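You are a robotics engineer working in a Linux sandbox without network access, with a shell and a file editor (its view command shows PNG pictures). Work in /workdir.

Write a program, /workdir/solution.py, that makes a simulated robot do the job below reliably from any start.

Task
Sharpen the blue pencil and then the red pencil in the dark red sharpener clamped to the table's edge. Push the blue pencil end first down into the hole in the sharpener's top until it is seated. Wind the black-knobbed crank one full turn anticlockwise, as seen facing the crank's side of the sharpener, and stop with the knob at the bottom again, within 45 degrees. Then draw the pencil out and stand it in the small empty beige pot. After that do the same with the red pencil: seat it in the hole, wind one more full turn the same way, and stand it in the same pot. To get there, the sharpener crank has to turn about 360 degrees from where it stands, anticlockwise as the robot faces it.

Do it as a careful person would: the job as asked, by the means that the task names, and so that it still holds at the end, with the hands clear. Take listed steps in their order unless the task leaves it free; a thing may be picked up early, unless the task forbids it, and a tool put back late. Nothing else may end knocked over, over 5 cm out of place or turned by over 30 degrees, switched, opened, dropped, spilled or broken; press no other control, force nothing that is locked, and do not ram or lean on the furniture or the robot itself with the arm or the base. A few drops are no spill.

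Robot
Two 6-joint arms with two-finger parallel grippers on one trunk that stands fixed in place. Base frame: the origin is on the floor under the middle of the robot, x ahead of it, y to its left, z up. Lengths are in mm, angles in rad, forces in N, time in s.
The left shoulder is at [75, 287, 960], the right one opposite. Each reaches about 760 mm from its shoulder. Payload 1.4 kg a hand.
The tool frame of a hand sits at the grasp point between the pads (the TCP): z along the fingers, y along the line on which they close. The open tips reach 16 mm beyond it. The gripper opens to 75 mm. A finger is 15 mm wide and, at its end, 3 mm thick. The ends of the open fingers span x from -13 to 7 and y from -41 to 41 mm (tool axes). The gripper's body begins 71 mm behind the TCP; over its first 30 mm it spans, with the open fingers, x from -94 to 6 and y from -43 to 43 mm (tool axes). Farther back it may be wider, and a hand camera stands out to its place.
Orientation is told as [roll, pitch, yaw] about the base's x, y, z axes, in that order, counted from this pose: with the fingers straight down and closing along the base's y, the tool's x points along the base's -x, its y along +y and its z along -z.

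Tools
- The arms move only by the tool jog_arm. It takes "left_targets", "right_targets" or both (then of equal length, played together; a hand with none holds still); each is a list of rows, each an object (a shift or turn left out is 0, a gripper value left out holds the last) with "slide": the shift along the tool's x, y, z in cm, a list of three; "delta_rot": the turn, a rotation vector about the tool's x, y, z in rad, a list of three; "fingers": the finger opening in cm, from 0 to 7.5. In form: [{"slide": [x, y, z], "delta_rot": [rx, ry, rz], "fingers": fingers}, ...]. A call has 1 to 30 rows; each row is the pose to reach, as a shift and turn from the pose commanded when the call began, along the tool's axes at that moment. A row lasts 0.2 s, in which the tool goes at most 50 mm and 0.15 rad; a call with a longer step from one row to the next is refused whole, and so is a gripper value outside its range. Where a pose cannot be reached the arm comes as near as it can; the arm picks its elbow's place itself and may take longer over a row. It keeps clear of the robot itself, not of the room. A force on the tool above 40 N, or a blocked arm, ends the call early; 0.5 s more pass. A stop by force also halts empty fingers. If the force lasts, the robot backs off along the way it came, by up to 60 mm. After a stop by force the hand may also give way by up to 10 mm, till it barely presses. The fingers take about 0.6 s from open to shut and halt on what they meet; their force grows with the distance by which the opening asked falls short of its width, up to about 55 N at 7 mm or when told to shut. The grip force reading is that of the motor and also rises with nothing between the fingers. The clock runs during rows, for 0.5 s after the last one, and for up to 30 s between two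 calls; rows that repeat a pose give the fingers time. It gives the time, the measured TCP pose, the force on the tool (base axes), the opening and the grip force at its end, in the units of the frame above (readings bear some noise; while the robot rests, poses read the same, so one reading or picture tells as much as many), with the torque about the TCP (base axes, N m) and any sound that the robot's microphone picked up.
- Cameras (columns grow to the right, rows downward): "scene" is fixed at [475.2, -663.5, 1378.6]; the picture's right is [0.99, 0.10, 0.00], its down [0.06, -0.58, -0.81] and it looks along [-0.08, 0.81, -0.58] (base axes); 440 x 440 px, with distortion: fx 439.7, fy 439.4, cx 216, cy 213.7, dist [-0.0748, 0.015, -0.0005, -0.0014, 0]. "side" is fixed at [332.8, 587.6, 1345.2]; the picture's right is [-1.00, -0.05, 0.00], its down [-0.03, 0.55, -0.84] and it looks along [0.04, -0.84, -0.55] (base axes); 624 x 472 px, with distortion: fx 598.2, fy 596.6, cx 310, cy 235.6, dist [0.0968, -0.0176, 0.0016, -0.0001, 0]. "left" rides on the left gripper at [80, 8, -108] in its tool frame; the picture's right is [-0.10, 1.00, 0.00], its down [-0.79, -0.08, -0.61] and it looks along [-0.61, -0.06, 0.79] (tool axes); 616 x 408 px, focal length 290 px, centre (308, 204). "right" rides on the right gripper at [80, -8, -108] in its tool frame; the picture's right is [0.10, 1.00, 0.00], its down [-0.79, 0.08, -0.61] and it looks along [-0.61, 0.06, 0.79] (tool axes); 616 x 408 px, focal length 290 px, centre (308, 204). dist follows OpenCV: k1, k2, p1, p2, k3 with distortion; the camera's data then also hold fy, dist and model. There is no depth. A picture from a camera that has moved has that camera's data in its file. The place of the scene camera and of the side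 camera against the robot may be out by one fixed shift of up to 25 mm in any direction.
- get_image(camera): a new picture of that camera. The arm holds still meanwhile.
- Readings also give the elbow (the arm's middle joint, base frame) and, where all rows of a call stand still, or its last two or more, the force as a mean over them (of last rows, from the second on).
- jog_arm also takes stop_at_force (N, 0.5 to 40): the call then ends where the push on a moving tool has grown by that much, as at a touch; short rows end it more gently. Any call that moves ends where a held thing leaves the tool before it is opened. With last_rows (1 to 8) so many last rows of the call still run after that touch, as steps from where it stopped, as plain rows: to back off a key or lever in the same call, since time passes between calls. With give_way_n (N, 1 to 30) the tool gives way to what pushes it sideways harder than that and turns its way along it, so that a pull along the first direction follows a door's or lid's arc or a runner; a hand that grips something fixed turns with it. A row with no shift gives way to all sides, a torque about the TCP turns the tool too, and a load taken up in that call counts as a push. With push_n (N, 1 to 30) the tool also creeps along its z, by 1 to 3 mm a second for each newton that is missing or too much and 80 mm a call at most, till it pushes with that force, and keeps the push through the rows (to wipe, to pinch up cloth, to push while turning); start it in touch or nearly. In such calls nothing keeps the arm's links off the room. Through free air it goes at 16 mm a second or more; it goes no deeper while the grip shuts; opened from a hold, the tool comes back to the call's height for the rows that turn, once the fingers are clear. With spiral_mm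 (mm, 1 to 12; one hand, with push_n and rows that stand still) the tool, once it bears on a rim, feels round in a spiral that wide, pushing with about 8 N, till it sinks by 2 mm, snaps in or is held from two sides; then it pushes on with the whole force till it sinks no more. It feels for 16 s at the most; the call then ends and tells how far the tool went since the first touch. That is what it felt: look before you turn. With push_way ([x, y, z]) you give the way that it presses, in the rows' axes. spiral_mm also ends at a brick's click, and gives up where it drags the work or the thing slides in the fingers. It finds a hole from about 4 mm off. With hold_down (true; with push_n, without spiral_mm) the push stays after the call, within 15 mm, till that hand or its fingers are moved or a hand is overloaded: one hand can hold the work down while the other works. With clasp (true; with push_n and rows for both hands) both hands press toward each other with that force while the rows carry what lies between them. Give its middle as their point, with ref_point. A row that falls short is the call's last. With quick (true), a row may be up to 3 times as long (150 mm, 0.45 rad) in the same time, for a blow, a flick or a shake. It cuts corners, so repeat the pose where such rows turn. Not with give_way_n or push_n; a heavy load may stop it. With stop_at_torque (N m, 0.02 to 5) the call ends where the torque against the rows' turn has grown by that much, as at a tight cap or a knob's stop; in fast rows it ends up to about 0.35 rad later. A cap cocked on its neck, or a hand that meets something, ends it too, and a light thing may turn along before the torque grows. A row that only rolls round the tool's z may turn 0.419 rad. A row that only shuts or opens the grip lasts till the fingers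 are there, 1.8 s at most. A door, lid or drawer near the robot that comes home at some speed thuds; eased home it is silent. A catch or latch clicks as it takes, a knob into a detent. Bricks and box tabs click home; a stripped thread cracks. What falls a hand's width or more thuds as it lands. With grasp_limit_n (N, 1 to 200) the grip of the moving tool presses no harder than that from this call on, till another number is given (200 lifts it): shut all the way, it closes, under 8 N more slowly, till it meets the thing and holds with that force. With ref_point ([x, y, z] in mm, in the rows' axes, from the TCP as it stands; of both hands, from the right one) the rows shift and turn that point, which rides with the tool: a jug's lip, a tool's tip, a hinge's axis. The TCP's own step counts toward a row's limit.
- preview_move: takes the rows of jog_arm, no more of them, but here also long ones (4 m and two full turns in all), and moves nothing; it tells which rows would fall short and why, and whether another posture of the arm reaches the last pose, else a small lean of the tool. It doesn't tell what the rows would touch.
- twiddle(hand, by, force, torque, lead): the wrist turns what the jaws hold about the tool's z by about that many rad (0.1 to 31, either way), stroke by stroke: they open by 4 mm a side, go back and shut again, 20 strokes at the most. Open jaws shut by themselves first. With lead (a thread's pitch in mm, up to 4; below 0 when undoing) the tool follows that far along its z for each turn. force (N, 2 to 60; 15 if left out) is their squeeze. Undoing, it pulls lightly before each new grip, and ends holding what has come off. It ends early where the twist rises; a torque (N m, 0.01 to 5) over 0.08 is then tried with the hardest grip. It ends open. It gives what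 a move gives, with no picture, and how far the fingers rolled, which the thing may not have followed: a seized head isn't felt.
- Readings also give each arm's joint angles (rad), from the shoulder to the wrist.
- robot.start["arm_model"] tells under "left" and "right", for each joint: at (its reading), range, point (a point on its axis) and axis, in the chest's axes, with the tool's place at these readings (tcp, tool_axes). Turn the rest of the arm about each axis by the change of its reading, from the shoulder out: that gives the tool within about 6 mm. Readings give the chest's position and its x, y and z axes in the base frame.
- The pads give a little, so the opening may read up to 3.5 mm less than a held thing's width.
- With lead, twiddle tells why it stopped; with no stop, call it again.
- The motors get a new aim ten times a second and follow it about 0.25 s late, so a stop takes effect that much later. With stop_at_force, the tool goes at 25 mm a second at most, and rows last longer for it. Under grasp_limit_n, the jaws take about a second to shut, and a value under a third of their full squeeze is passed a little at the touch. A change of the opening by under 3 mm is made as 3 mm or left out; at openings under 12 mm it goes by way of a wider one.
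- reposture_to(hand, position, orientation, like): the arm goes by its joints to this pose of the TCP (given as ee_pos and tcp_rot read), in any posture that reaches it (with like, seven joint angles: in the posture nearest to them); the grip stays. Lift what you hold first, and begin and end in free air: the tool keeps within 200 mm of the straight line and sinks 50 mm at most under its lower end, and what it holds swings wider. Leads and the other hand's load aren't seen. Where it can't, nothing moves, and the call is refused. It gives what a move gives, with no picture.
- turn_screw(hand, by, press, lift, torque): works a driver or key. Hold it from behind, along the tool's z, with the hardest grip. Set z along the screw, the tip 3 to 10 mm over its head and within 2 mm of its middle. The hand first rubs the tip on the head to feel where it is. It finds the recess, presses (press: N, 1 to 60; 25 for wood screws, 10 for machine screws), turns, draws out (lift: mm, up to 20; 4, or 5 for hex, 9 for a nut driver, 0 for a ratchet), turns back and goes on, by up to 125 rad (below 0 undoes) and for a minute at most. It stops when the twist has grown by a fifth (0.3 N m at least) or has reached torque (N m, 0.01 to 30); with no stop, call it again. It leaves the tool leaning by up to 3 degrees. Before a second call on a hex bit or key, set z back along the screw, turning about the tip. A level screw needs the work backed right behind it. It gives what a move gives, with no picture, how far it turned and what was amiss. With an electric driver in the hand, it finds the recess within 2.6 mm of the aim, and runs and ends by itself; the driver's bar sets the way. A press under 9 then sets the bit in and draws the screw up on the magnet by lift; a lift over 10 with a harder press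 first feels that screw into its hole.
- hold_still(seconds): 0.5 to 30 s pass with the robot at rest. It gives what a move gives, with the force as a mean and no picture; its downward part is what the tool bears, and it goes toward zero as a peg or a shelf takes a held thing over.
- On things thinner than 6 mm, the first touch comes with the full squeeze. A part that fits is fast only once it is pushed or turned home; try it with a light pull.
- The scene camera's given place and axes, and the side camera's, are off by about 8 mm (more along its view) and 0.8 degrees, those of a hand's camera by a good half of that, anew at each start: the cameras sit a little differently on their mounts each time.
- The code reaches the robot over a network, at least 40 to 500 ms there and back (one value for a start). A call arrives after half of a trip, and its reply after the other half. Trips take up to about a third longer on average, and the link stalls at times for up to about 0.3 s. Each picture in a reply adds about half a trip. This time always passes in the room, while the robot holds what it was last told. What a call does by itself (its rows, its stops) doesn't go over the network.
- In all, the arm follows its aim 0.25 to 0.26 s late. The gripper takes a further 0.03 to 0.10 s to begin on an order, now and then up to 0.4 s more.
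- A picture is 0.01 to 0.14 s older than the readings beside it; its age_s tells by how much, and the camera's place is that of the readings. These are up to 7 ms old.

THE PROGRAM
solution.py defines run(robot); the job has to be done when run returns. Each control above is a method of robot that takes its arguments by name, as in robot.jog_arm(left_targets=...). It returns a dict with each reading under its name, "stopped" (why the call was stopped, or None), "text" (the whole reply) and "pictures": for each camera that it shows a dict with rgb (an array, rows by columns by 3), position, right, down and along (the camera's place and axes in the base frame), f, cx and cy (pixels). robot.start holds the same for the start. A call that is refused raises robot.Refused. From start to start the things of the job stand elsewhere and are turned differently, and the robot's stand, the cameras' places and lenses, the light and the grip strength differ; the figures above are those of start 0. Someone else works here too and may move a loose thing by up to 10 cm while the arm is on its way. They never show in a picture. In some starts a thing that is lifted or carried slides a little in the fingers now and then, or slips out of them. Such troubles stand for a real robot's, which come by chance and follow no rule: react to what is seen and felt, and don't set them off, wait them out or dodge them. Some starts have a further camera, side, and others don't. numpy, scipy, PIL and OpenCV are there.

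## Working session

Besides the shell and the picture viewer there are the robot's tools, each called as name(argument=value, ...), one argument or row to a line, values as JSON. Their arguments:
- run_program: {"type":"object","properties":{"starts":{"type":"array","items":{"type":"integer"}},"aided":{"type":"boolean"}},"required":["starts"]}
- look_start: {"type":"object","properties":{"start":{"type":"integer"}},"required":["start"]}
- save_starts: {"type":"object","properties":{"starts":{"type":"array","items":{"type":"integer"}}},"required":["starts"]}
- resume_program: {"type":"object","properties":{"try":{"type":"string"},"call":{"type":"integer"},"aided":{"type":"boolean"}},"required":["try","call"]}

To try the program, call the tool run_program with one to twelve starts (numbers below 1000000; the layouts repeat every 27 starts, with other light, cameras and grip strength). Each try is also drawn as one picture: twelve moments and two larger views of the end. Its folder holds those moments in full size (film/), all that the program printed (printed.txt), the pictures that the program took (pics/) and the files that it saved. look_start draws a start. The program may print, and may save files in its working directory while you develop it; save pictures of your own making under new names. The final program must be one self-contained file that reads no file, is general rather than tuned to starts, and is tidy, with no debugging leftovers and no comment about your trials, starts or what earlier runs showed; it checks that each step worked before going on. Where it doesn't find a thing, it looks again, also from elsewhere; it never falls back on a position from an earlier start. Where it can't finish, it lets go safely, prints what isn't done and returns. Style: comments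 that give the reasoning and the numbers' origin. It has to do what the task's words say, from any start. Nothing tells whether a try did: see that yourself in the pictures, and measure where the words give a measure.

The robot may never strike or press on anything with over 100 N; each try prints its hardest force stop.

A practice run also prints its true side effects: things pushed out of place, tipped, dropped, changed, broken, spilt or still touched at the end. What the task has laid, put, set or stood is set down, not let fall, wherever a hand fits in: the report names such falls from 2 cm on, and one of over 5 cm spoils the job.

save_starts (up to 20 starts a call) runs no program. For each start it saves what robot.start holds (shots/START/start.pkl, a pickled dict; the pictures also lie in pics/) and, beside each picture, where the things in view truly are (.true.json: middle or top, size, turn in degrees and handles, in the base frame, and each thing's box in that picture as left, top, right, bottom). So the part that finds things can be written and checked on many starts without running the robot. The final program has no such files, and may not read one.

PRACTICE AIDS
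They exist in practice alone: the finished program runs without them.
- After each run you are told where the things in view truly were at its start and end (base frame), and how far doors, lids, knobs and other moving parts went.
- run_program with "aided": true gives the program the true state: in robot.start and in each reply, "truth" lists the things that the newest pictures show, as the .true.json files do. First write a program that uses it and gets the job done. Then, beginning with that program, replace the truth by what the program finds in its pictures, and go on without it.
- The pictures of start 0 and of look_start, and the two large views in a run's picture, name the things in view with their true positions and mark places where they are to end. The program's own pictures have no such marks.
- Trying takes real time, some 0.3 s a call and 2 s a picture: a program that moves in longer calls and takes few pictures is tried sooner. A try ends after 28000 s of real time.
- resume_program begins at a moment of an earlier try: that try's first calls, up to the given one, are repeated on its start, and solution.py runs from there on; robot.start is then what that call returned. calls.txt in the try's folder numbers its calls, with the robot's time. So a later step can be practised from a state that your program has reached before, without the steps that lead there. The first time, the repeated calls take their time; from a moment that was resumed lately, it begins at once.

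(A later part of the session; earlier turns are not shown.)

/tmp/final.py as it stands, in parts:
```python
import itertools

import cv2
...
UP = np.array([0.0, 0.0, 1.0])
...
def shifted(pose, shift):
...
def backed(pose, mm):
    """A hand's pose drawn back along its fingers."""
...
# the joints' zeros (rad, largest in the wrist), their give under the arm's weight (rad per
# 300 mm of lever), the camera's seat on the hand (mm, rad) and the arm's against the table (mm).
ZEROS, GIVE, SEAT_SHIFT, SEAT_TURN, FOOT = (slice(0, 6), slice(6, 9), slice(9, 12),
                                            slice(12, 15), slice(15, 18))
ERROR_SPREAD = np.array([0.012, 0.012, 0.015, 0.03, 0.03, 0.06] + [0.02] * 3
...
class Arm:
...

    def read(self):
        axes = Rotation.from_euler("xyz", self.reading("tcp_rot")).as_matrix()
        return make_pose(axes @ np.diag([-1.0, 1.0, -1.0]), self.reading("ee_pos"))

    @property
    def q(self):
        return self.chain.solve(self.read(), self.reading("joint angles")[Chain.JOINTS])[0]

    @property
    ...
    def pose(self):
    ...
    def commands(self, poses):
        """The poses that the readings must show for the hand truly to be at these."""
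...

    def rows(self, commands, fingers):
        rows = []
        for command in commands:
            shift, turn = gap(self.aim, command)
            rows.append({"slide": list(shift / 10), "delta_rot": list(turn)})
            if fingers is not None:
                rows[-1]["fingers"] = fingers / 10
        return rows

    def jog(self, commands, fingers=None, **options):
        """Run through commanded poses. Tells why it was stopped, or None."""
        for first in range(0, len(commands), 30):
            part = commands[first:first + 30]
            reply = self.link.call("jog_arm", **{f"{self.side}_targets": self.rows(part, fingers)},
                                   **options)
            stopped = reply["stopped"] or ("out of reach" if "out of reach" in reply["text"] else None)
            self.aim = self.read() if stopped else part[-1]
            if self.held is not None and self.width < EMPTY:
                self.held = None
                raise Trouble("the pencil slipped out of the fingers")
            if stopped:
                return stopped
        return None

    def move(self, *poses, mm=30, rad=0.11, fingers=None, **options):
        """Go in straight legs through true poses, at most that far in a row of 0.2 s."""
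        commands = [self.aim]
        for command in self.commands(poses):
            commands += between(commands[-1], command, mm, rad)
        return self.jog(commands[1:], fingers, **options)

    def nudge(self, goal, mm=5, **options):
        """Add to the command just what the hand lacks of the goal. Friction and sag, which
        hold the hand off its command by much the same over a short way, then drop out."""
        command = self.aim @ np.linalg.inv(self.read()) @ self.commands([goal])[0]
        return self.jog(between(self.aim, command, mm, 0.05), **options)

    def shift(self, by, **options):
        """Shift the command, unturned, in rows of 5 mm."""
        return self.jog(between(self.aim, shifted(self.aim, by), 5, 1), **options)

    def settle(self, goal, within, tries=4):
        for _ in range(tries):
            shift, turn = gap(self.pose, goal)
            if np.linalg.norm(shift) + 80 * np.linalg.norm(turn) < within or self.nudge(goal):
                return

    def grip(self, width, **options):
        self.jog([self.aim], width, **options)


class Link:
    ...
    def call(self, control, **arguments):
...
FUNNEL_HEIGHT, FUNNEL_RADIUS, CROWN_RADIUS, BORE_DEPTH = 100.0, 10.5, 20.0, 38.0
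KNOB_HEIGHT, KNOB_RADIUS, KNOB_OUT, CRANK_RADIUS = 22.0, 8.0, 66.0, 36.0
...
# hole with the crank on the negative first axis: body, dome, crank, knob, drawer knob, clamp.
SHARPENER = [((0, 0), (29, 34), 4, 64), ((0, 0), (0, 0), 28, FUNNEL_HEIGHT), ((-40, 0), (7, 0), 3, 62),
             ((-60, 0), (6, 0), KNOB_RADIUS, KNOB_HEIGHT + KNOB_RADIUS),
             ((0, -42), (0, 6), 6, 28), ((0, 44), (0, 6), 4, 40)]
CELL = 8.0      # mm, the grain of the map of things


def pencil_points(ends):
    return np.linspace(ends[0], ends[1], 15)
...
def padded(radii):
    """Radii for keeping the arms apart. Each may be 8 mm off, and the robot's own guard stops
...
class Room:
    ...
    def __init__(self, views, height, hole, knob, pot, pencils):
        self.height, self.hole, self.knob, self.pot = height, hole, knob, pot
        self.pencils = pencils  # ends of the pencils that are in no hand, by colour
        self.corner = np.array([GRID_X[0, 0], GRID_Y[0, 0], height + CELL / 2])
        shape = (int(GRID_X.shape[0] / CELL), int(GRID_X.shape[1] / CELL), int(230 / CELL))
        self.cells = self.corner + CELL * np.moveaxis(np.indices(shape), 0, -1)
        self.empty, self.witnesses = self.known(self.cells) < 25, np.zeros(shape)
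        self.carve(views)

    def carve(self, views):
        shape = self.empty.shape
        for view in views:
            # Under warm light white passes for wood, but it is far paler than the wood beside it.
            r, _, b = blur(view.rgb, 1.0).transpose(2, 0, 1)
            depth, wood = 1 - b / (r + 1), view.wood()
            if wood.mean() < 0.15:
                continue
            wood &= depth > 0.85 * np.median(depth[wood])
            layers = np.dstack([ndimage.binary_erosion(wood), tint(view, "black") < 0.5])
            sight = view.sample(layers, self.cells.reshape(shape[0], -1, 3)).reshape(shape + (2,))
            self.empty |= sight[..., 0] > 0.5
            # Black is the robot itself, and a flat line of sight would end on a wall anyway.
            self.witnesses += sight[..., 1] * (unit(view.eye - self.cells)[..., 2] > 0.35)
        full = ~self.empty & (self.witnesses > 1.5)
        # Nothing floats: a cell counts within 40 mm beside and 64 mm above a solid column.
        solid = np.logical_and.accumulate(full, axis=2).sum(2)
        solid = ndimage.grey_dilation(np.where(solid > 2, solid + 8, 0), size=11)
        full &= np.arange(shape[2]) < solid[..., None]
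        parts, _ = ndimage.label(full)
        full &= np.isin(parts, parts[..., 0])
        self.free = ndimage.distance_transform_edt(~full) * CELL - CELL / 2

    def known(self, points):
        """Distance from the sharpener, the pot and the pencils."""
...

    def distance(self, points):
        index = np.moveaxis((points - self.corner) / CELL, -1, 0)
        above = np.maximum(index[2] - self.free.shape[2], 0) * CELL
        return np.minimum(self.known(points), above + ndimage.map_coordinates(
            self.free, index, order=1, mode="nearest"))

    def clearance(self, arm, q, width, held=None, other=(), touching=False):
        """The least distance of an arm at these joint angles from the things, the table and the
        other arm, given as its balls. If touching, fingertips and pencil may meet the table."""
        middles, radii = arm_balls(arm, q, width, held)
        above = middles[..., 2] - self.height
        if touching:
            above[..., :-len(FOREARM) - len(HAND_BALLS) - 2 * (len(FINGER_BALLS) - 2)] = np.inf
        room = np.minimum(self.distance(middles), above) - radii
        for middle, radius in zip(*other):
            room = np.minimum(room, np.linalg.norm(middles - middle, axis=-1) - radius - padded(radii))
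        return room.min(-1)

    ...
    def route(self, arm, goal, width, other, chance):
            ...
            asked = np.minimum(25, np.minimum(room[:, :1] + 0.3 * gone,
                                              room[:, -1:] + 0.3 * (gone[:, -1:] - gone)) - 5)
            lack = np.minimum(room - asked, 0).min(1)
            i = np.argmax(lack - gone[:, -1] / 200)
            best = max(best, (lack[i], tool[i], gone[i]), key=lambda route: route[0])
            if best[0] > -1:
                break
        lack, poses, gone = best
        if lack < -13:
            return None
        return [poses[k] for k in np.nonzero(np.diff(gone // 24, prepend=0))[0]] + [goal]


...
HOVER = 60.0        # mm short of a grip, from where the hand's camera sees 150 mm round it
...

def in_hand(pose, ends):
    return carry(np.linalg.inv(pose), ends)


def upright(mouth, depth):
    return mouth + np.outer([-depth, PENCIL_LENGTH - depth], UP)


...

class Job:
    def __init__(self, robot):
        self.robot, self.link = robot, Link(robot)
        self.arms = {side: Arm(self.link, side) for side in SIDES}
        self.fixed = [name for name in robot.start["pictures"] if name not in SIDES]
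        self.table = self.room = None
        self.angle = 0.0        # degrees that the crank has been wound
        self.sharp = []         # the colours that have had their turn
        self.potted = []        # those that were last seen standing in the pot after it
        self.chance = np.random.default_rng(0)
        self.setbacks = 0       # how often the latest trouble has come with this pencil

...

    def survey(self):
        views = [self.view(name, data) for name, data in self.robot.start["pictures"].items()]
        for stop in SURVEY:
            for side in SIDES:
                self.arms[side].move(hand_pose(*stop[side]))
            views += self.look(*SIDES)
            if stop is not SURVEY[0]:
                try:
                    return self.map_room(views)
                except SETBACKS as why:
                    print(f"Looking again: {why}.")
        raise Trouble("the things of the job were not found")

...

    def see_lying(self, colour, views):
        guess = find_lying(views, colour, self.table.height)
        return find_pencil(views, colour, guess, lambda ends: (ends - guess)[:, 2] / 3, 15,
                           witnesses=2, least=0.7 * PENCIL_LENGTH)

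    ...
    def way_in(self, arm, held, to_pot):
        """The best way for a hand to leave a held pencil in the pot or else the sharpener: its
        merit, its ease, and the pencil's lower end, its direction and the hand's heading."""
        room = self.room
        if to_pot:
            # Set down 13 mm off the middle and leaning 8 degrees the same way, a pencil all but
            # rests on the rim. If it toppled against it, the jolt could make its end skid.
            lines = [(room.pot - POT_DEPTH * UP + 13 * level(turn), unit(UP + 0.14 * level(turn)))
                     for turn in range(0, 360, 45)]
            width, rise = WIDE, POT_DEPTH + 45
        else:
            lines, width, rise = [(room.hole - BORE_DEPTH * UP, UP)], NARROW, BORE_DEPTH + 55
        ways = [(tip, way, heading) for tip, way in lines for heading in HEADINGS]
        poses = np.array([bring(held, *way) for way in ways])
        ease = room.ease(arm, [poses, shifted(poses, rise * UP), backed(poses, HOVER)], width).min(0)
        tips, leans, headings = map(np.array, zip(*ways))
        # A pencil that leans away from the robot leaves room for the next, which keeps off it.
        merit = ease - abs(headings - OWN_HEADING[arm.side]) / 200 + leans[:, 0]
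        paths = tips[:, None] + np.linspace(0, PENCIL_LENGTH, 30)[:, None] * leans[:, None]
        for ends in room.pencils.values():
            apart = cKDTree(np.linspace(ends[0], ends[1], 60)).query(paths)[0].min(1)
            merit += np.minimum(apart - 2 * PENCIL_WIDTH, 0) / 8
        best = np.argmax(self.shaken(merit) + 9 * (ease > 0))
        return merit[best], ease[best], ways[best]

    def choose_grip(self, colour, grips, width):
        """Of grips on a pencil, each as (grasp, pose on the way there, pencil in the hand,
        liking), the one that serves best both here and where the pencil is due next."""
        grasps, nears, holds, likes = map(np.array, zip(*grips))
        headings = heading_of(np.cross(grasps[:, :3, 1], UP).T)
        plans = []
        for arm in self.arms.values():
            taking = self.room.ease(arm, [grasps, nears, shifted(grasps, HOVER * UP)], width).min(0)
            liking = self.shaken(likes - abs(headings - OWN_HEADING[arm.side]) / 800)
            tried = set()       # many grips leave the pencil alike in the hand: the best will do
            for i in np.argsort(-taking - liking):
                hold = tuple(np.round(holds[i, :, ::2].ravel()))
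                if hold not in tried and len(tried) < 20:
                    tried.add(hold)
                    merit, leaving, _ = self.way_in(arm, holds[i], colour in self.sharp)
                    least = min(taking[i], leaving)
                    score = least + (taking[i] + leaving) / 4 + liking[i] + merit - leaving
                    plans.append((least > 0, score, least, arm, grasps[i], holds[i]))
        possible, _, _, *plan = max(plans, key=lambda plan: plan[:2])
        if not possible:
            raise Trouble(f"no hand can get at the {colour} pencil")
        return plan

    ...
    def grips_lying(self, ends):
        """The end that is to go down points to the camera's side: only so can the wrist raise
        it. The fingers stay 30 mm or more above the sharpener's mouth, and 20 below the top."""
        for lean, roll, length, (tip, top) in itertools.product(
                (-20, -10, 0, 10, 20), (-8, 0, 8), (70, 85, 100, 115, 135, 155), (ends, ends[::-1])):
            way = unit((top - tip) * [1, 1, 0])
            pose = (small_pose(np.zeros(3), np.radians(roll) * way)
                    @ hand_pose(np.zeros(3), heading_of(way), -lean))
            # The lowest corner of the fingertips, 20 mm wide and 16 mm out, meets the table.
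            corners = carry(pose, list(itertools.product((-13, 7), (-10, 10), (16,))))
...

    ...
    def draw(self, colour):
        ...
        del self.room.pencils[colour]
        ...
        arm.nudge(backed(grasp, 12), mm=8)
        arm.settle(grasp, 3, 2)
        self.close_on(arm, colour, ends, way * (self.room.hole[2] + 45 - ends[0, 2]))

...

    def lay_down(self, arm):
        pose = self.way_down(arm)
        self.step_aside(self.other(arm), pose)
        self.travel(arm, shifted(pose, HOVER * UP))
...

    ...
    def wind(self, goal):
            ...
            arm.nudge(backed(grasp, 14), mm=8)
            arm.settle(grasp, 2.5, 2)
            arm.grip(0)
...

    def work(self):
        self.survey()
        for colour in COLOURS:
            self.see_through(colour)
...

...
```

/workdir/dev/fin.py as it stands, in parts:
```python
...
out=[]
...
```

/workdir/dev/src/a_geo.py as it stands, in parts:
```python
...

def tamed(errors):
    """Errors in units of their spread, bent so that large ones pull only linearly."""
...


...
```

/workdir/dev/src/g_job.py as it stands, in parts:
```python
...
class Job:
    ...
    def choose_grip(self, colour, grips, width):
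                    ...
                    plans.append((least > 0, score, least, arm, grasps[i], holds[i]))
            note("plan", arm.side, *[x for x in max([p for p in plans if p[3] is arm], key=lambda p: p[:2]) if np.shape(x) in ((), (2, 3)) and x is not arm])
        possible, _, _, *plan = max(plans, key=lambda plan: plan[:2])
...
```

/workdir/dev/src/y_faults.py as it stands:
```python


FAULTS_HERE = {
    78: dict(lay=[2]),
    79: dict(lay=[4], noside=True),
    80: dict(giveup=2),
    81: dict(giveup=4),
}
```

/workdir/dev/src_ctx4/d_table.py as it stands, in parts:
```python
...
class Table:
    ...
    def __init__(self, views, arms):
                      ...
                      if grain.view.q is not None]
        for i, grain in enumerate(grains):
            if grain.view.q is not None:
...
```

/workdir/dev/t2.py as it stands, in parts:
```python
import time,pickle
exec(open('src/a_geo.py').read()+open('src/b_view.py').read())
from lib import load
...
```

```bash
cd /workdir/dev; python3 - <<'EOF'
def sub(p,*pairs):
    s=open(p).read()
    for a,b in pairs:
        assert s.count(a)==1,(p,a,s.count(a))
        s=s.replace(a,b)
    open(p,'w').write(s)
sub('src/a_geo.py',
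('import itertools\n','''"""Sharpen the blue pencil and then the red one, and stand both in the pot.

The hole is hardly wider than a pencil, while the cameras' places and the arms' readings are
centimetres out. So all of them are first tied to the wood grain of the table, which each new
picture shows again. Then each pencil is picked up, seated, given a turn of the crank, drawn out
and stood in the pot. The next step is always chosen by where the pencil was last seen or felt
to be, so a slip, a miss or a thing moved by someone else only leads back to an earlier step.
"""
import itertools
'''))
sub('src/c_arm.py',
('''# 300 mm of lever), the camera's seat on the hand (mm, rad) and the arm's against the table (mm).
''','''# 300 mm of lever), the camera's seat on the hand (mm, rad) and the arm's against the table (mm).
# Together they cover the few millimetres and 2 to 6 degrees that the robot's description gives.
'''),
('''    def jog(self, commands, fingers=None, **options):
        """Run through commanded poses. Tells why it was stopped, or None."""
        for first in range(0, len(commands), 30):
            part = commands[first:first + 30]
            reply = self.link.call("jog_arm", **{f"{self.side}_targets": self.rows(part, fingers)},
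                                   **options)
            stopped = reply["stopped"] or ("out of reach" if "out of reach" in reply["text"] else None)
''','''    def jog(self, commands, fingers=None):
        """Run through commanded poses, 30 rows to a call. Tells whether the hand was stopped."""
        for first in range(0, len(commands), 30):
            part = commands[first:first + 30]
            reply = self.link.call("jog_arm", **{f"{self.side}_targets": self.rows(part, fingers)})
            stopped = reply["stopped"] or "out of reach" in reply["text"]
'''),
('''            if stopped:
                return stopped
        return None
''','''            if stopped:
                return True
        return False
'''),
('rad=0.11, fingers=None, **options):','rad=0.11, fingers=None):'),
('self.jog(commands[1:], fingers, **options)','self.jog(commands[1:], fingers)'),
('def nudge(self, goal, mm=5, **options):','def nudge(self, goal, mm=5):'),
('mm, 0.05), **options)','mm, 0.05))'),
('def shift(self, by, **options):','def shift(self, by, fingers=None):'),
('by), 5, 1), **options)','by), 5, 1), fingers)'),
('''    def settle(self, goal, within, tries=4):
        for _ in range(tries):
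''','''    def settle(self, goal, within):
        """Nudge, twice at most, till the fingers (80 mm long) are that near to a goal."""
        for _ in range(2):
'''),
('''    def grip(self, width, **options):
        self.jog([self.aim], width, **options)''','''    def grip(self, width):
        self.jog([self.aim], width)'''),
('''    def read(self):
''','''    def read(self):
        """The hand's pose as read. Its angles count from a tool with x and z reversed."""
'''),
('''    def q(self):
''','''    def q(self):
        """The joint angles that go with the pose as read, which is finer than their readings."""
'''),
('''    def rows(self, commands, fingers):
''','''    def rows(self, commands, fingers):
        """Rows for jog_arm, which takes centimetres along the axes of the last command."""
'''))
sub('src/f_room.py',
('''SHARPENER = [((0, 0), (29, 34), 4, 64), ((0, 0), (0, 0), 28, FUNNEL_HEIGHT), ((-40, 0), (7, 0), 3, 62),
             ((-60, 0), (6, 0), KNOB_RADIUS, KNOB_HEIGHT + KNOB_RADIUS),
             ((0, -42), (0, 6), 6, 28), ((0, 44), (0, 6), 4, 40)]
''','''SHARPENER = [((0, 0), (29, 34), 4, 64),
             ((0, 0), (0, 0), 28, FUNNEL_HEIGHT),
             ((-40, 0), (7, 0), 3, 62),
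             ((-60, 0), (6, 0), KNOB_RADIUS, KNOB_HEIGHT + KNOB_RADIUS),
             ((0, -42), (0, 6), 6, 28),
             ((0, 44), (0, 6), 4, 40)]
'''),
('''            room = np.minimum(room, np.linalg.norm(middles - middle, axis=-1) - radius - padded(radii))
''','''            apart = np.linalg.norm(middles - middle, axis=-1)
            room = np.minimum(room, apart - radius - padded(radii))
'''),
('''        self.empty, self.witnesses = self.known(self.cells) < 25, np.zeros(shape)
''','''        # Within 25 mm of a known thing, what hides the wood is taken to be that thing itself.
        self.empty, self.witnesses = self.known(self.cells) < 25, np.zeros(shape)
'''),
('''    def carve(self, views):
''','''    def carve(self, views):
        """Clear the cells through which these views see wood, and map the distance to the rest."""
'''),
('''    def distance(self, points):
''','''    def distance(self, points):
        """Distance from anything on the table."""
'''),
('''        if lack < -13:
            return None
''','''        if lack < -13:      # half of the room asked for is still more than an arm strays
            return None
        # One pose for every 24 mm of the way is enough to follow its bends.
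'''))
sub('src/g_job.py',
('''        ease = room.ease(arm, [poses, shifted(poses, rise * UP), backed(poses, HOVER)], width).min(0)
''','''        stages = [poses, shifted(poses, rise * UP), backed(poses, HOVER)]
        ease = room.ease(arm, stages, width).min(0)
'''),
('''        for lean, roll, length, (tip, top) in itertools.product(
                (-20, -10, 0, 10, 20), (-8, 0, 8), (70, 85, 100, 115, 135, 155), (ends, ends[::-1])):
''','''        leans, rolls, lengths = range(-20, 21, 10), (-8, 0, 8), (70, 85, 100, 115, 135, 155)
        for lean, roll, length, (tip, top) in itertools.product(
                leans, rolls, lengths, (ends, ends[::-1])):
'''),
('''plans.append((least > 0, score, least, arm, grasps[i], holds[i]))''','''plans.append((least > 0, score, arm, grasps[i], holds[i]))'''),
('''if p[3] is arm]''','''if p[2] is arm]'''),
('''possible, _, _, *plan = max''','''possible, _, *plan = max'''),
('arm.settle(grasp, 3, 2)','arm.settle(grasp, 3)'),
('arm.settle(grasp, 2.5, 2)','arm.settle(grasp, 2.5)'),
('''class Job:
''','''class Job:
    """The steps of the task, and what is known of its state."""

'''),
('''def in_hand(pose, ends):
''','''def in_hand(pose, ends):
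    """Points of the base frame in the tool axes of a hand at that pose."""
'''),
('''def upright(mouth, depth):
''','''def upright(mouth, depth):
    """The ends of a pencil that stands plumb and that deep in an opening."""
'''),
('''    def survey(self):
''','''    def survey(self):
        """Look the table over, from more sides if need be, until all things of the job are found."""
'''),
('''    def see_lying(self, colour, views):
''','''    def see_lying(self, colour, views):
        """The pencil that lies on the table, or None. Most of its length must show, since the
        sharpener and other things have short stripes of the same colour."""
'''),
('''    def lay_down(self, arm):
''','''    def lay_down(self, arm):
        """Leave a held pencil on the table."""
'''),
('''    def work(self):
''','''    def work(self):
        """The task from its beginning to its end."""
'''))
EOF
python3 fin.py /tmp/final.py; python3 - <<'EOF'
# poor man's pyflakes: names defined but never used
import ast,collections
src=open('/tmp/final.py').read(); t=ast.parse(src)
loads=collections.Counter(n.id for n in ast.walk(t) if isinstance(n,ast.Name) and isinstance(n.ctx,ast.Load))
attrs=collections.Counter(n.attr for n in ast.walk(t) if isinstance(n,ast.Attribute) and isinstance(n.ctx,ast.Load))
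for n in ast.walk(t):
    if isinstance(n,(ast.FunctionDef,ast.ClassDef)) and not loads[n.name] and not attrs[n.name]: print('unused def',n.name)
    if isinstance(n,ast.Attribute) and isinstance(n.ctx,ast.Store) and not attrs[n.attr]: print('unused attr',n.attr)
    if isinstance(n,ast.alias) and not loads[n.asname or n.name]: print('unused import',n.name)
    if isinstance(n,ast.FunctionDef):
        l={m.id for m in ast.walk(n) if isinstance(m,ast.Name) and isinstance(m.ctx,ast.Load)}
        for m in ast.walk(n):
            if isinstance(m,ast.Name) and isinstance(m.ctx,ast.Store) and m.id not in l and m.id!='_': print('unused var',n.name,m.id)
            if isinstance(m,ast.arg) and m.arg not in l and m.arg!='self': print('unused arg',n.name,m.arg)
for n in t.body:
    if isinstance(n,ast.Assign):
        for m in ast.walk(n.targets[0]):
            if isinstance(m,ast.Name) and not loads[m.id]: print('unused const',m.id)
import builtins
defined={m.id for m in ast.walk(t) if isinstance(m,ast.Name) and isinstance(m.ctx,ast.Store)}|{m.arg for m in ast.walk(t) if isinstance(m,ast.arg)}|{m.name for m in ast.walk(t) if isinstance(m,(ast.FunctionDef,ast.ClassDef))}|{m.asname or m.name for m in ast.walk(t) if isinstance(m,ast.alias)}|set(dir(builtins))|{m.name for m in ast.walk(t) if isinstance(m,ast.ExceptHandler)}
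print('undefined',set(loads)-defined)
EOF
```

```text
long 1048 101 """Look the table over, from more sides if need be, until all things o
1611 lines
unused def meeting_point
unused def run
unused def __init__
unused def __init__
unused def __init__
unused def __init__
unused arg seat_camera play
unused def __init__
unused def __init__
unused var __init__ i
unused def __init__
unused def __init__
undefined set()
```

```bash
cd /workdir/dev; python3 - <<'EOF'
def sub(p,*pairs):
    s=open(p).read()
    for a,b in pairs:
        assert s.count(a)==1,(p,a,s.count(a))
        s=s.replace(a,b)
    open(p,'w').write(s)
s=open('src/a_geo.py').read()
a=s.index('def meeting_point'); b=s.index('def tamed')
open('src/a_geo.py','w').write(s[:a]+s[b:])
sub('src/d_table.py',('for i, grain in enumerate(grains):','for grain in grains:'))
sub('src/g_job.py',('if need be, until all things of the job are found."""','if need be, till the things of the job are found."""'))
EOF
printf '\n\nFAULTS_HERE = {}\n' > src/y_faults.py
python3 fin.py; cp /workdir/solution.py final_v1.py
```

```text
1604 lines
```

run_program(
  starts=[108,217,326,435,544,653,762,871,980,1089],
)

```text
start 108: the program ran to its end; ended at 506 s after 339 calls; force stops 0; side effects: none; picture: runs/019_start108/film.png
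truly, at the start (base frame, mm): new colour pencil middle [449.0, -34.0, 753.0], turned -146.0 degrees; sharpener hole top [530.0, 25.0, 812.0], turned 180.0 degrees; sharpener crank middle [474.0, 25.0, 780.0], turned to 0.0 degrees (shut -7200.0, open 7200.0); brush pot middle [675.0, -122.0, 790.0], turned -64.0 degrees; new colour pencil middle [394.0, -133.0, 753.0], turned -59.0 degrees; ink pad lid middle [400.0, -300.0, 760.0], turned to 180.0 degrees (shut 0.0, open 180.0); ink pad middle [475.0, -300.0, 756.0], turned 180.0 degrees; glue pump middle [620.0, -294.0, 916.0], slid to -0.0 (shut 0.0, open 13.0); shavings drawer middle [530.0, 19.0, 763.0], slid to 0.0 (shut 0.0, open 50.0); glue pump bottle middle [620.0, -280.0, 817.0], turned 0.0 degrees
truly, at the end (base frame, mm): new colour pencil middle [696.0, -104.0, 842.0], turned 1.0 degrees; sharpener hole top [530.0, 25.0, 812.0], turned 180.0 degrees; sharpener crank middle [474.0, 25.0, 780.0], turned to 720.0 degrees (shut -7200.0, open 7200.0); brush pot middle [675.0, -122.0, 790.0], turned -64.0 degrees; new colour pencil middle [648.0, -122.0, 843.0], turned 30.0 degrees; ink pad lid middle [400.0, -300.0, 760.0], turned to 180.0 degrees (shut 0.0, open 180.0); glue pump middle [620.0, -294.0, 916.0], slid to -0.0 (shut 0.0, open 13.0); ink pad middle [475.0, -300.0, 756.0], turned 180.0 degrees; glue pump bottle middle [620.0, -280.0, 817.0], turned 0.0 degrees; sponge middle [420.0, -500.0, 766.0]; shavings drawer middle [530.0, 19.0, 763.0], slid to 0.0 (shut 0.0, open 50.0); rubber stamp middle [630.0, -520.0, 788.0], turned -170.0 degrees
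truly, parts that move: sharpener crank turns from -7200 (shut) to 7200 (open) degrees: 0 at the start, 0 to 720 on the way, 720 at the end; ink pad lid turns from 0 (shut) to 180 (open) degrees: 180 at the start, 180 to 180 on the way, 180 at the end; glue pump slides from 0 (shut) to 13 (open) mm: -0 at the start, -0 to -0 on the way, -0 at the end; shavings drawer slides from 0 (shut) to 50 (open) mm: 0 at the start, 0 to 0 on the way, 0 at the end; dryer switch slides from 0 (shut) to 9 (open) mm: 0 at the start, 0 to 0 on the way, 0 at the end; glue gun trigger slides from 0 (shut) to 13 (open) mm: -0 at the start, -0 to -0 on the way, -0 at the end
The blue pencil is sharpened and stands in the pot.
The red pencil is sharpened and stands in the pot.

start 217: the program ran to its end; ended at 479 s after 354 calls; force stops 0; side effects: none; picture: runs/019_start217/film.png
truly, at the start (base frame, mm): new colour pencil middle [449.0, 66.0, 753.0], turned -146.0 degrees; sharpener hole top [530.0, 125.0, 812.0], turned -180.0 degrees; sharpener crank middle [474.0, 125.0, 780.0], turned to 0.0 degrees (shut -7200.0, open 7200.0); brush pot middle [678.0, 41.0, 790.0], turned -1.0 degrees; new colour pencil middle [394.0, -33.0, 753.0], turned -59.0 degrees; sponge middle [420.0, -400.0, 766.0]; ink pad lid middle [400.0, -200.0, 760.0], turned to 180.0 degrees (shut 0.0, open 180.0); ink pad middle [475.0, -200.0, 756.0], turned -180.0 degrees; glue pump middle [620.0, -194.0, 916.0], slid to -0.0 (shut 0.0, open 13.0); glue pump bottle middle [620.0, -180.0, 817.0], turned 0.0 degrees; rubber stamp middle [630.0, -420.0, 788.0], turned -170.0 degrees; shavings drawer middle [530.0, 120.0, 763.0], slid to 0.0 (shut 0.0, open 50.0); plywood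 offcut middle [735.0, -400.0, 751.0], turned -94.0 degrees; scrap bowl middle [700.0, -600.0, 776.0], turned -180.0 degrees
truly, at the end (base frame, mm): new colour pencil middle [705.0, 41.0, 843.0], turned -61.0 degrees; sharpener hole top [530.0, 125.0, 812.0], turned -180.0 degrees; sharpener crank middle [474.0, 125.0, 780.0], turned to 719.9 degrees (shut -7200.0, open 7200.0); brush pot middle [678.0, 41.0, 790.0], turned -1.0 degrees; new colour pencil middle [651.0, 41.0, 842.0], turned -69.0 degrees; ink pad lid middle [400.0, -200.0, 760.0], turned to 180.0 degrees (shut 0.0, open 180.0); glue pump middle [620.0, -194.0, 916.0], slid to -0.0 (shut 0.0, open 13.0); sponge middle [420.0, -400.0, 766.0]; ink pad middle [475.0, -200.0, 756.0], turned -180.0 degrees; shavings drawer middle [530.0, 120.0, 763.0], slid to 0.0 (shut 0.0, open 50.0); glue pump bottle middle [620.0, -180.0, 817.0], turned 0.0 degrees; rubber stamp middle [630.0, -420.0, 788.0], turned -170.0 degrees
truly, parts that move: sharpener crank turns from -7200 (shut) to 7200 (open) degrees: 0 at the start, 0 to 719.9 on the way, 719.9 at the end; ink pad lid turns from 0 (shut) to 180 (open) degrees: 180 at the start, 180 to 180 on the way, 180 at the end; glue pump slides from 0 (shut) to 13 (open) mm: -0 at the start, -0 to -0 on the way, -0 at the end; shavings drawer slides from 0 (shut) to 50 (open) mm: 0 at the start, 0 to 0 on the way, 0 at the end; dryer switch slides from 0 (shut) to 9 (open) mm: 0 at the start, 0 to 0 on the way, 0 at the end
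Trying again: the red pencil is not where it lay.
The blue pencil is sharpened and stands in the pot.
The red pencil is sharpened and stands in the pot.

start 326: the program ran to its end; ended at 498 s after 367 calls; force stops 0; side effects: none; picture: runs/019_start326/film.png
truly, at the start (base frame, mm): new colour pencil middle [399.0, 16.0, 753.0], turned -146.0 degrees; sharpener hole top [480.0, 75.0, 812.0], turned -180.0 degrees; sharpener crank middle [424.0, 75.0, 780.0], turned to 0.0 degrees (shut -7200.0, open 7200.0); brush pot middle [576.0, 7.0, 790.0], turned -122.0 degrees; new colour pencil middle [344.0, -83.0, 753.0], turned -59.0 degrees; ink pad lid middle [350.0, -250.0, 760.0], turned to 180.0 degrees (shut 0.0, open 180.0); shavings drawer middle [480.0, 70.0, 763.0], slid to 0.0 (shut 0.0, open 50.0); ink pad middle [425.0, -250.0, 756.0], turned -180.0 degrees; glue pump middle [570.0, -244.0, 916.0], slid to -0.0 (shut 0.0, open 13.0); glue pump bottle middle [570.0, -230.0, 817.0], turned 0.0 degrees
truly, at the end (base frame, mm): new colour pencil middle [594.0, 26.0, 843.0], turned -90.0 degrees; sharpener hole top [480.0, 75.0, 812.0], turned -180.0 degrees; sharpener crank middle [424.0, 74.0, 780.0], turned to 722.3 degrees (shut -7200.0, open 7200.0); brush pot middle [576.0, 7.0, 790.0], turned -122.0 degrees; new colour pencil middle [578.0, -19.0, 843.0], turned 29.0 degrees; glue pump middle [570.0, -244.0, 916.0], slid to -0.0 (shut 0.0, open 13.0); ink pad lid middle [350.0, -250.0, 760.0], turned to 180.0 degrees (shut 0.0, open 180.0); ink pad middle [425.0, -250.0, 756.0], turned -180.0 degrees; glue pump bottle middle [570.0, -230.0, 817.0], turned 0.0 degrees; sponge middle [370.0, -450.0, 766.0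]; shavings drawer middle [480.0, 70.0, 763.0], slid to 0.0 (shut 0.0, open 50.0); rubber stamp middle [580.0, -470.0, 788.0], turned -170.0 degrees
truly, parts that move: sharpener crank turns from -7200 (shut) to 7200 (open) degrees: 0 at the start, 0 to 722.3 on the way, 722.3 at the end; ink pad lid turns from 0 (shut) to 180 (open) degrees: 180 at the start, 180 to 180 on the way, 180 at the end; shavings drawer slides from 0 (shut) to 50 (open) mm: 0 at the start, 0 to 0 on the way, 0 at the end; glue pump slides from 0 (shut) to 13 (open) mm: -0 at the start, -0 to -0 on the way, -0 at the end; dryer switch slides from 0 (shut) to 9 (open) mm: 0 at the start, 0 to 0 on the way, 0 at the end
Trying again: the pencil did not go down freely.
The blue pencil is sharpened and stands in the pot.
The red pencil is sharpened and stands in the pot.

start 435: the program ran to its end; ended at 438 s after 341 calls; force stops 0; side effects: none; picture: runs/019_start435/film.png
truly, at the start (base frame, mm): new colour pencil middle [399.0, -34.0, 753.0], turned -146.0 degrees; sharpener hole top [480.0, 25.0, 812.0], turned 180.0 degrees; sharpener crank middle [424.0, 25.0, 780.0], turned to 0.0 degrees (shut -7200.0, open 7200.0); brush pot middle [489.0, -133.0, 790.0], turned 66.0 degrees; new colour pencil middle [344.0, -133.0, 753.0], turned -59.0 degrees; ink pad lid middle [350.0, -300.0, 760.0], turned to 180.0 degrees (shut 0.0, open 180.0); ink pad middle [425.0, -300.0, 756.0], turned 180.0 degrees; glue pump middle [570.0, -294.0, 916.0], slid to -0.0 (shut 0.0, open 13.0); shavings drawer middle [480.0, 19.0, 763.0], slid to 0.0 (shut 0.0, open 50.0); glue pump bottle middle [570.0, -280.0, 817.0], turned 0.0 degrees; sponge middle [370.0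, -500.0, 766.0]
truly, at the end (base frame, mm): new colour pencil middle [515.0, -134.0, 843.0], turned -108.0 degrees; sharpener hole top [480.0, 25.0, 812.0], turned 180.0 degrees; sharpener crank middle [424.0, 24.0, 780.0], turned to 721.0 degrees (shut -7200.0, open 7200.0); brush pot middle [489.0, -133.0, 790.0], turned 66.0 degrees; new colour pencil middle [487.0, -106.0, 843.0], turned 39.0 degrees; glue pump middle [570.0, -294.0, 916.0], slid to -0.0 (shut 0.0, open 13.0); ink pad lid middle [350.0, -300.0, 760.0], turned to 180.0 degrees (shut 0.0, open 180.0); ink pad middle [425.0, -300.0, 756.0], turned 180.0 degrees; glue pump bottle middle [570.0, -280.0, 817.0], turned 0.0 degrees; sponge middle [370.0, -500.0, 766.0]; shavings drawer middle [480.0, 19.0, 763.0], slid to 0.0 (shut 0.0, open 50.0); rubber stamp middle [580.0, -520.0, 788.0], turned -170.0 degrees
truly, parts that move: sharpener crank turns from -7200 (shut) to 7200 (open) degrees: 0 at the start, 0 to 721 on the way, 721 at the end; ink pad lid turns from 0 (shut) to 180 (open) degrees: 180 at the start, 180 to 180 on the way, 180 at the end; glue pump slides from 0 (shut) to 13 (open) mm: -0 at the start, -0 to -0 on the way, -0 at the end; shavings drawer slides from 0 (shut) to 50 (open) mm: 0 at the start, 0 to 0 on the way, 0 at the end; dryer switch slides from 0 (shut) to 9 (open) mm: 0 at the start, 0 to 0 on the way, 0 at the end
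The blue pencil is sharpened and stands in the pot.
The red pencil is sharpened and stands in the pot.

start 544: the program ran to its end; ended at 453 s after 341 calls; force stops 0; side effects: none; picture: runs/019_start544/film.png
truly, at the start (base frame, mm): new colour pencil middle [399.0, 66.0, 753.0], turned -146.0 degrees; sharpener hole top [480.0, 125.0, 812.0], turned -180.0 degrees; sharpener crank middle [424.0, 125.0, 780.0], turned to 0.0 degrees (shut -7200.0, open 7200.0); brush pot middle [685.0, -143.0, 790.0], turned -112.0 degrees; new colour pencil middle [344.0, -33.0, 753.0], turned -59.0 degrees; ink pad lid middle [350.0, -200.0, 760.0], turned to 180.0 degrees (shut 0.0, open 180.0); shavings drawer middle [480.0, 120.0, 763.0], slid to 0.0 (shut 0.0, open 50.0); ink pad middle [425.0, -200.0, 756.0], turned -180.0 degrees; glue pump middle [570.0, -194.0, 916.0], slid to -0.0 (shut 0.0, open 13.0); glue pump bottle middle [570.0, -180.0, 817.0], turned 0.0 degrees; sponge middle [370.0, -400.0, 766.0]
truly, at the end (base frame, mm): new colour pencil middle [688.0, -117.0, 843.0], turned -119.0 degrees; sharpener hole top [480.0, 125.0, 812.0], turned -180.0 degrees; sharpener crank middle [424.0, 124.0, 780.0], turned to 722.7 degrees (shut -7200.0, open 7200.0); brush pot middle [685.0, -143.0, 790.0], turned -112.0 degrees; new colour pencil middle [705.0, -160.0, 843.0], turned 59.0 degrees; glue pump middle [570.0, -194.0, 916.0], slid to -0.0 (shut 0.0, open 13.0); ink pad lid middle [350.0, -200.0, 760.0], turned to 180.0 degrees (shut 0.0, open 180.0); ink pad middle [425.0, -200.0, 756.0], turned -180.0 degrees; sponge middle [370.0, -400.0, 766.0]; glue pump bottle middle [570.0, -180.0, 817.0], turned 0.0 degrees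; shavings drawer middle [480.0, 120.0, 763.0], slid to 0.0 (shut 0.0, open 50.0); rubber stamp middle [580.0, -420.0, 788.0], turned -170.0 degrees; plywood offcut middle [685.0, -400.0, 751.0], turned -94.0 degrees
truly, parts that move: sharpener crank turns from -7200 (shut) to 7200 (open) degrees: 0 at the start, 0 to 722.7 on the way, 722.7 at the end; ink pad lid turns from 0 (shut) to 180 (open) degrees: 180 at the start, 180 to 180 on the way, 180 at the end; shavings drawer slides from 0 (shut) to 50 (open) mm: 0 at the start, 0 to 0 on the way, 0 at the end; glue pump slides from 0 (shut) to 13 (open) mm: -0 at the start, -0 to -0 on the way, -0 at the end; dryer switch slides from 0 (shut) to 9 (open) mm: 0 at the start, 0 to 0 on the way, 0 at the end
The blue pencil is sharpened and stands in the pot.
The red pencil is sharpened and stands in the pot.

start 653: the program ran to its end; ended at 441 s after 340 calls; force stops 0; side effects: none; picture: runs/019_start653/film.png
truly, at the start (base frame, mm): new colour pencil middle [399.0, -34.0, 753.0], turned -146.0 degrees; sharpener hole top [480.0, 25.0, 812.0], turned 180.0 degrees; sharpener crank middle [424.0, 25.0, 780.0], turned to 0.0 degrees (shut -7200.0, open 7200.0); brush pot middle [513.0, -116.0, 790.0], turned -98.0 degrees; new colour pencil middle [344.0, -133.0, 753.0], turned -59.0 degrees; ink pad lid middle [350.0, -300.0, 760.0], turned to 180.0 degrees (shut 0.0, open 180.0); ink pad middle [425.0, -300.0, 756.0], turned 180.0 degrees; glue pump middle [570.0, -294.0, 916.0], slid to -0.0 (shut 0.0, open 13.0); shavings drawer middle [480.0, 19.0, 763.0], slid to 0.0 (shut 0.0, open 50.0); glue pump bottle middle [570.0, -280.0, 817.0], turned 0.0 degrees;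 sponge middle [370.0, -500.0, 766.0]
truly, at the end (base frame, mm): new colour pencil middle [540.0, -112.0, 843.0], turned 23.0 degrees; sharpener hole top [480.0, 25.0, 812.0], turned 180.0 degrees; sharpener crank middle [424.0, 24.0, 780.0], turned to 720.9 degrees (shut -7200.0, open 7200.0); brush pot middle [513.0, -116.0, 790.0], turned -98.0 degrees; new colour pencil middle [493.0, -97.0, 842.0], turned 49.0 degrees; glue pump middle [570.0, -294.0, 916.0], slid to -0.0 (shut 0.0, open 13.0); ink pad lid middle [350.0, -300.0, 760.0], turned to 180.0 degrees (shut 0.0, open 180.0); ink pad middle [425.0, -300.0, 756.0], turned 180.0 degrees; glue pump bottle middle [570.0, -280.0, 817.0], turned 0.0 degrees; sponge middle [370.0, -500.0, 766.0]; shavings drawer middle [480.0, 19.0, 763.0], slid to 0.0 (shut 0.0, open 50.0); rubber stamp middle [580.0, -520.0, 788.0], turned -170.0 degrees
truly, parts that move: sharpener crank turns from -7200 (shut) to 7200 (open) degrees: 0 at the start, -0.1 to 720.9 on the way, 720.9 at the end; ink pad lid turns from 0 (shut) to 180 (open) degrees: 180 at the start, 180 to 180 on the way, 180 at the end; glue pump slides from 0 (shut) to 13 (open) mm: -0 at the start, -0 to -0 on the way, -0 at the end; shavings drawer slides from 0 (shut) to 50 (open) mm: 0 at the start, 0 to 0 on the way, 0 at the end; dryer switch slides from 0 (shut) to 9 (open) mm: 0 at the start, 0 to 0 on the way, 0 at the end
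The blue pencil is sharpened and stands in the pot.
The red pencil is sharpened and stands in the pot.

start 762: the program ran to its end; ended at 486 s after 341 calls; force stops 0; side effects: none; picture: runs/019_start762/film.png
truly, at the start (base frame, mm): new colour pencil middle [399.0, 16.0, 753.0], turned -146.0 degrees; sharpener hole top [480.0, 75.0, 812.0], turned 180.0 degrees; sharpener crank middle [424.0, 75.0, 780.0], turned to 0.0 degrees (shut -7200.0, open 7200.0); brush pot middle [479.0, -19.0, 790.0], turned -53.0 degrees; new colour pencil middle [344.0, -83.0, 753.0], turned -59.0 degrees; ink pad lid middle [350.0, -250.0, 760.0], turned to 180.0 degrees (shut 0.0, open 180.0); shavings drawer middle [480.0, 69.0, 763.0], slid to 0.0 (shut 0.0, open 50.0); ink pad middle [425.0, -250.0, 756.0], turned 180.0 degrees; glue pump middle [570.0, -244.0, 916.0], slid to -0.0 (shut 0.0, open 13.0); glue pump bottle middle [570.0, -230.0, 817.0], turned 0.0 degrees
truly, at the end (base frame, mm): new colour pencil middle [506.0, -21.0, 843.0], turned 38.0 degrees; sharpener hole top [480.0, 75.0, 812.0], turned 180.0 degrees; sharpener crank middle [424.0, 76.0, 780.0], turned to 718.1 degrees (shut -7200.0, open 7200.0); brush pot middle [479.0, -19.0, 790.0], turned -53.0 degrees; new colour pencil middle [479.0, 7.0, 843.0], turned 38.0 degrees; glue pump middle [570.0, -244.0, 916.0], slid to -0.0 (shut 0.0, open 13.0); ink pad lid middle [350.0, -250.0, 760.0], turned to 180.0 degrees (shut 0.0, open 180.0); ink pad middle [425.0, -250.0, 756.0], turned 180.0 degrees; glue pump bottle middle [570.0, -230.0, 817.0], turned 0.0 degrees; sponge middle [370.0, -450.0, 766.0]; shavings drawer middle [480.0, 69.0, 763.0], slid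 to 0.0 (shut 0.0, open 50.0); rubber stamp middle [580.0, -470.0, 788.0], turned -170.0 degrees
truly, parts that move: sharpener crank turns from -7200 (shut) to 7200 (open) degrees: 0 at the start, 0 to 718.1 on the way, 718.1 at the end; ink pad lid turns from 0 (shut) to 180 (open) degrees: 180 at the start, 180 to 180 on the way, 180 at the end; shavings drawer slides from 0 (shut) to 50 (open) mm: 0 at the start, 0 to 0 on the way, 0 at the end; glue pump slides from 0 (shut) to 13 (open) mm: -0 at the start, -0 to -0 on the way, -0 at the end; dryer switch slides from 0 (shut) to 9 (open) mm: 0 at the start, 0 to 0 on the way, 0 at the end
The blue pencil is sharpened and stands in the pot.
The red pencil is sharpened and stands in the pot.

start 871: the program ran to its end; ended at 466 s after 342 calls; force stops 0; side effects: none; picture: runs/019_start871/film.png
truly, at the start (base frame, mm): new colour pencil middle [399.0, 16.0, 753.0], turned -146.0 degrees; sharpener hole top [480.0, 75.0, 812.0], turned 180.0 degrees; sharpener crank middle [424.0, 75.0, 780.0], turned to 0.0 degrees (shut -7200.0, open 7200.0); brush pot middle [599.0, 1.0, 790.0], turned -146.0 degrees; new colour pencil middle [344.0, -83.0, 753.0], turned -59.0 degrees; ink pad lid middle [350.0, -250.0, 760.0], turned to 180.0 degrees (shut 0.0, open 180.0); shavings drawer middle [480.0, 69.0, 763.0], slid to 0.0 (shut 0.0, open 50.0); ink pad middle [425.0, -250.0, 756.0], turned 180.0 degrees; glue pump middle [570.0, -244.0, 916.0], slid to -0.0 (shut 0.0, open 13.0); glue pump bottle middle [570.0, -230.0, 817.0], turned 0.0 degrees
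truly, at the end (base frame, mm): new colour pencil middle [619.0, -17.0, 843.0], turned -48.0 degrees; sharpener hole top [480.0, 75.0, 812.0], turned 180.0 degrees; sharpener crank middle [424.0, 75.0, 780.0], turned to 720.6 degrees (shut -7200.0, open 7200.0); brush pot middle [599.0, 1.0, 790.0], turned -146.0 degrees; new colour pencil middle [580.0, 20.0, 843.0], turned 41.0 degrees; glue pump middle [570.0, -244.0, 916.0], slid to -0.0 (shut 0.0, open 13.0); ink pad lid middle [350.0, -250.0, 760.0], turned to 180.0 degrees (shut 0.0, open 180.0); ink pad middle [425.0, -250.0, 756.0], turned 180.0 degrees; glue pump bottle middle [570.0, -230.0, 817.0], turned 0.0 degrees; sponge middle [370.0, -450.0, 766.0]; shavings drawer middle [480.0, 69.0, 763.0], slid to 0.0 (shut 0.0, open 50.0); rubber stamp middle [580.0, -470.0, 788.0], turned -170.0 degrees
truly, parts that move: sharpener crank turns from -7200 (shut) to 7200 (open) degrees: 0 at the start, 0 to 720.6 on the way, 720.6 at the end; ink pad lid turns from 0 (shut) to 180 (open) degrees: 180 at the start, 180 to 180 on the way, 180 at the end; shavings drawer slides from 0 (shut) to 50 (open) mm: 0 at the start, 0 to 0 on the way, 0 at the end; glue pump slides from 0 (shut) to 13 (open) mm: -0 at the start, -0 to -0 on the way, -0 at the end; dryer switch slides from 0 (shut) to 9 (open) mm: 0 at the start, 0 to 0 on the way, 0 at the end; glue gun trigger slides from 0 (shut) to 13 (open) mm: -0 at the start, -0 to -0 on the way, -0 at the end
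The blue pencil is sharpened and stands in the pot.
The red pencil is sharpened and stands in the pot.

start 980: the program ran to its end; ended at 446 s after 339 calls; force stops 0; side effects: none; picture: runs/019_start980/film.png
truly, at the start (base frame, mm): new colour pencil middle [399.0, 66.0, 753.0], turned -146.0 degrees; sharpener hole top [480.0, 125.0, 812.0], turned -180.0 degrees; sharpener crank middle [424.0, 125.0, 780.0], turned to 0.0 degrees (shut -7200.0, open 7200.0); brush pot middle [629.0, -39.0, 790.0], turned -71.0 degrees; new colour pencil middle [344.0, -33.0, 753.0], turned -59.0 degrees; sponge middle [370.0, -400.0, 766.0]; ink pad middle [425.0, -200.0, 756.0], turned -180.0 degrees; ink pad lid middle [350.0, -200.0, 760.0], turned to 180.0 degrees (shut 0.0, open 180.0); glue pump middle [570.0, -194.0, 916.0], slid to -0.0 (shut 0.0, open 13.0); glue pump bottle middle [570.0, -180.0, 817.0], turned 0.0 degrees; rubber stamp middle [580.0, -420.0, 788.0], turned -170.0 degrees; plywood offcut middle [685.0, -400.0, 751.0], turned -94.0 degrees; shavings drawer middle [480.0, 120.0, 763.0], slid to 0.0 (shut 0.0, open 50.0); scrap bowl middle [650.0, -600.0, 776.0], turned -180.0 degrees; plywood coaster blank middle [800.0, -360.0, 752.0], turned -175.0 degrees; rinsing jar middle [810.0, -210.0, 797.0], turned 180.0 degrees
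truly, at the end (base frame, mm): new colour pencil middle [647.0, -59.0, 843.0], turned -64.0 degrees; sharpener hole top [480.0, 125.0, 812.0], turned -180.0 degrees; sharpener crank middle [424.0, 126.0, 780.0], turned to 718.4 degrees (shut -7200.0, open 7200.0); brush pot middle [629.0, -39.0, 790.0], turned -71.0 degrees; new colour pencil middle [610.0, -18.0, 842.0], turned 62.0 degrees; glue pump middle [570.0, -194.0, 916.0], slid to -0.0 (shut 0.0, open 13.0); ink pad lid middle [350.0, -200.0, 760.0], turned to 180.0 degrees (shut 0.0, open 180.0); ink pad middle [425.0, -200.0, 756.0], turned -180.0 degrees; sponge middle [370.0, -400.0, 766.0]; glue pump bottle middle [570.0, -180.0, 817.0], turned 0.0 degrees; shavings drawer middle [480.0, 120.0, 763.0], slid to 0.0 (shut 0.0, open 50.0); rubber stamp middle [580.0, -420.0, 788.0], turned -170.0 degrees; plywood offcut middle [685.0, -400.0, 751.0], turned -94.0 degrees
truly, parts that move: sharpener crank turns from -7200 (shut) to 7200 (open) degrees: 0 at the start, 0 to 718.4 on the way, 718.4 at the end; ink pad lid turns from 0 (shut) to 180 (open) degrees: 180 at the start, 180 to 180 on the way, 180 at the end; glue pump slides from 0 (shut) to 13 (open) mm: -0 at the start, -0 to -0 on the way, -0 at the end; shavings drawer slides from 0 (shut) to 50 (open) mm: 0 at the start, 0 to 0 on the way, 0 at the end; dryer switch slides from 0 (shut) to 9 (open) mm: 0 at the start, 0 to 0 on the way, 0 at the end
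The blue pencil is sharpened and stands in the pot.
The red pencil is sharpened and stands in the pot.

start 1089: the program ran to its end; ended at 467 s after 341 calls; force stops 0; side effects: none; picture: runs/019_start1089/film.png
truly, at the start (base frame, mm): new colour pencil middle [399.0, 66.0, 753.0], turned -146.0 degrees; sharpener hole top [480.0, 125.0, 812.0], turned 180.0 degrees; sharpener crank middle [424.0, 125.0, 780.0], turned to 0.0 degrees (shut -7200.0, open 7200.0); brush pot middle [575.0, 12.0, 790.0], turned 45.0 degrees; new colour pencil middle [344.0, -33.0, 753.0], turned -59.0 degrees; ink pad lid middle [350.0, -200.0, 760.0], turned to 180.0 degrees (shut 0.0, open 180.0); shavings drawer middle [480.0, 119.0, 763.0], slid to 0.0 (shut 0.0, open 50.0); ink pad middle [425.0, -200.0, 756.0], turned 180.0 degrees; glue pump middle [570.0, -194.0, 916.0], slid to -0.0 (shut 0.0, open 13.0); glue pump bottle middle [570.0, -180.0, 817.0], turned 0.0 degrees; sponge middle [370.0, -400.0, 766.0]
truly, at the end (base frame, mm): new colour pencil middle [595.0, -6.0, 843.0], turned -49.0 degrees; sharpener hole top [480.0, 125.0, 812.0], turned 180.0 degrees; sharpener crank middle [424.0, 124.0, 780.0], turned to 720.7 degrees (shut -7200.0, open 7200.0); brush pot middle [575.0, 12.0, 790.0], turned 45.0 degrees; new colour pencil middle [576.0, 38.0, 843.0], turned 60.0 degrees; glue pump middle [570.0, -194.0, 916.0], slid to -0.0 (shut 0.0, open 13.0); ink pad lid middle [350.0, -200.0, 760.0], turned to 180.0 degrees (shut 0.0, open 180.0); ink pad middle [425.0, -200.0, 756.0], turned 180.0 degrees; sponge middle [370.0, -400.0, 766.0]; glue pump bottle middle [570.0, -180.0, 817.0], turned 0.0 degrees; shavings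 drawer middle [480.0, 119.0, 763.0], slid to 0.0 (shut 0.0, open 50.0); rubber stamp middle [580.0, -420.0, 788.0], turned -170.0 degrees; plywood offcut middle [685.0, -400.0, 751.0], turned -94.0 degrees
truly, parts that move: sharpener crank turns from -7200 (shut) to 7200 (open) degrees: 0 at the start, 0 to 720.7 on the way, 720.7 at the end; ink pad lid turns from 0 (shut) to 180 (open) degrees: 180 at the start, 180 to 180 on the way, 180 at the end; shavings drawer slides from 0 (shut) to 50 (open) mm: 0 at the start, 0 to 0 on the way, 0 at the end; glue pump slides from 0 (shut) to 13 (open) mm: -0 at the start, -0 to -0 on the way, -0 at the end; dryer switch slides from 0 (shut) to 9 (open) mm: 0 at the start, 0 to 0 on the way, 0 at the end
The blue pencil is sharpened and stands in the pot.
The red pencil is sharpened and stands in the pot.
```

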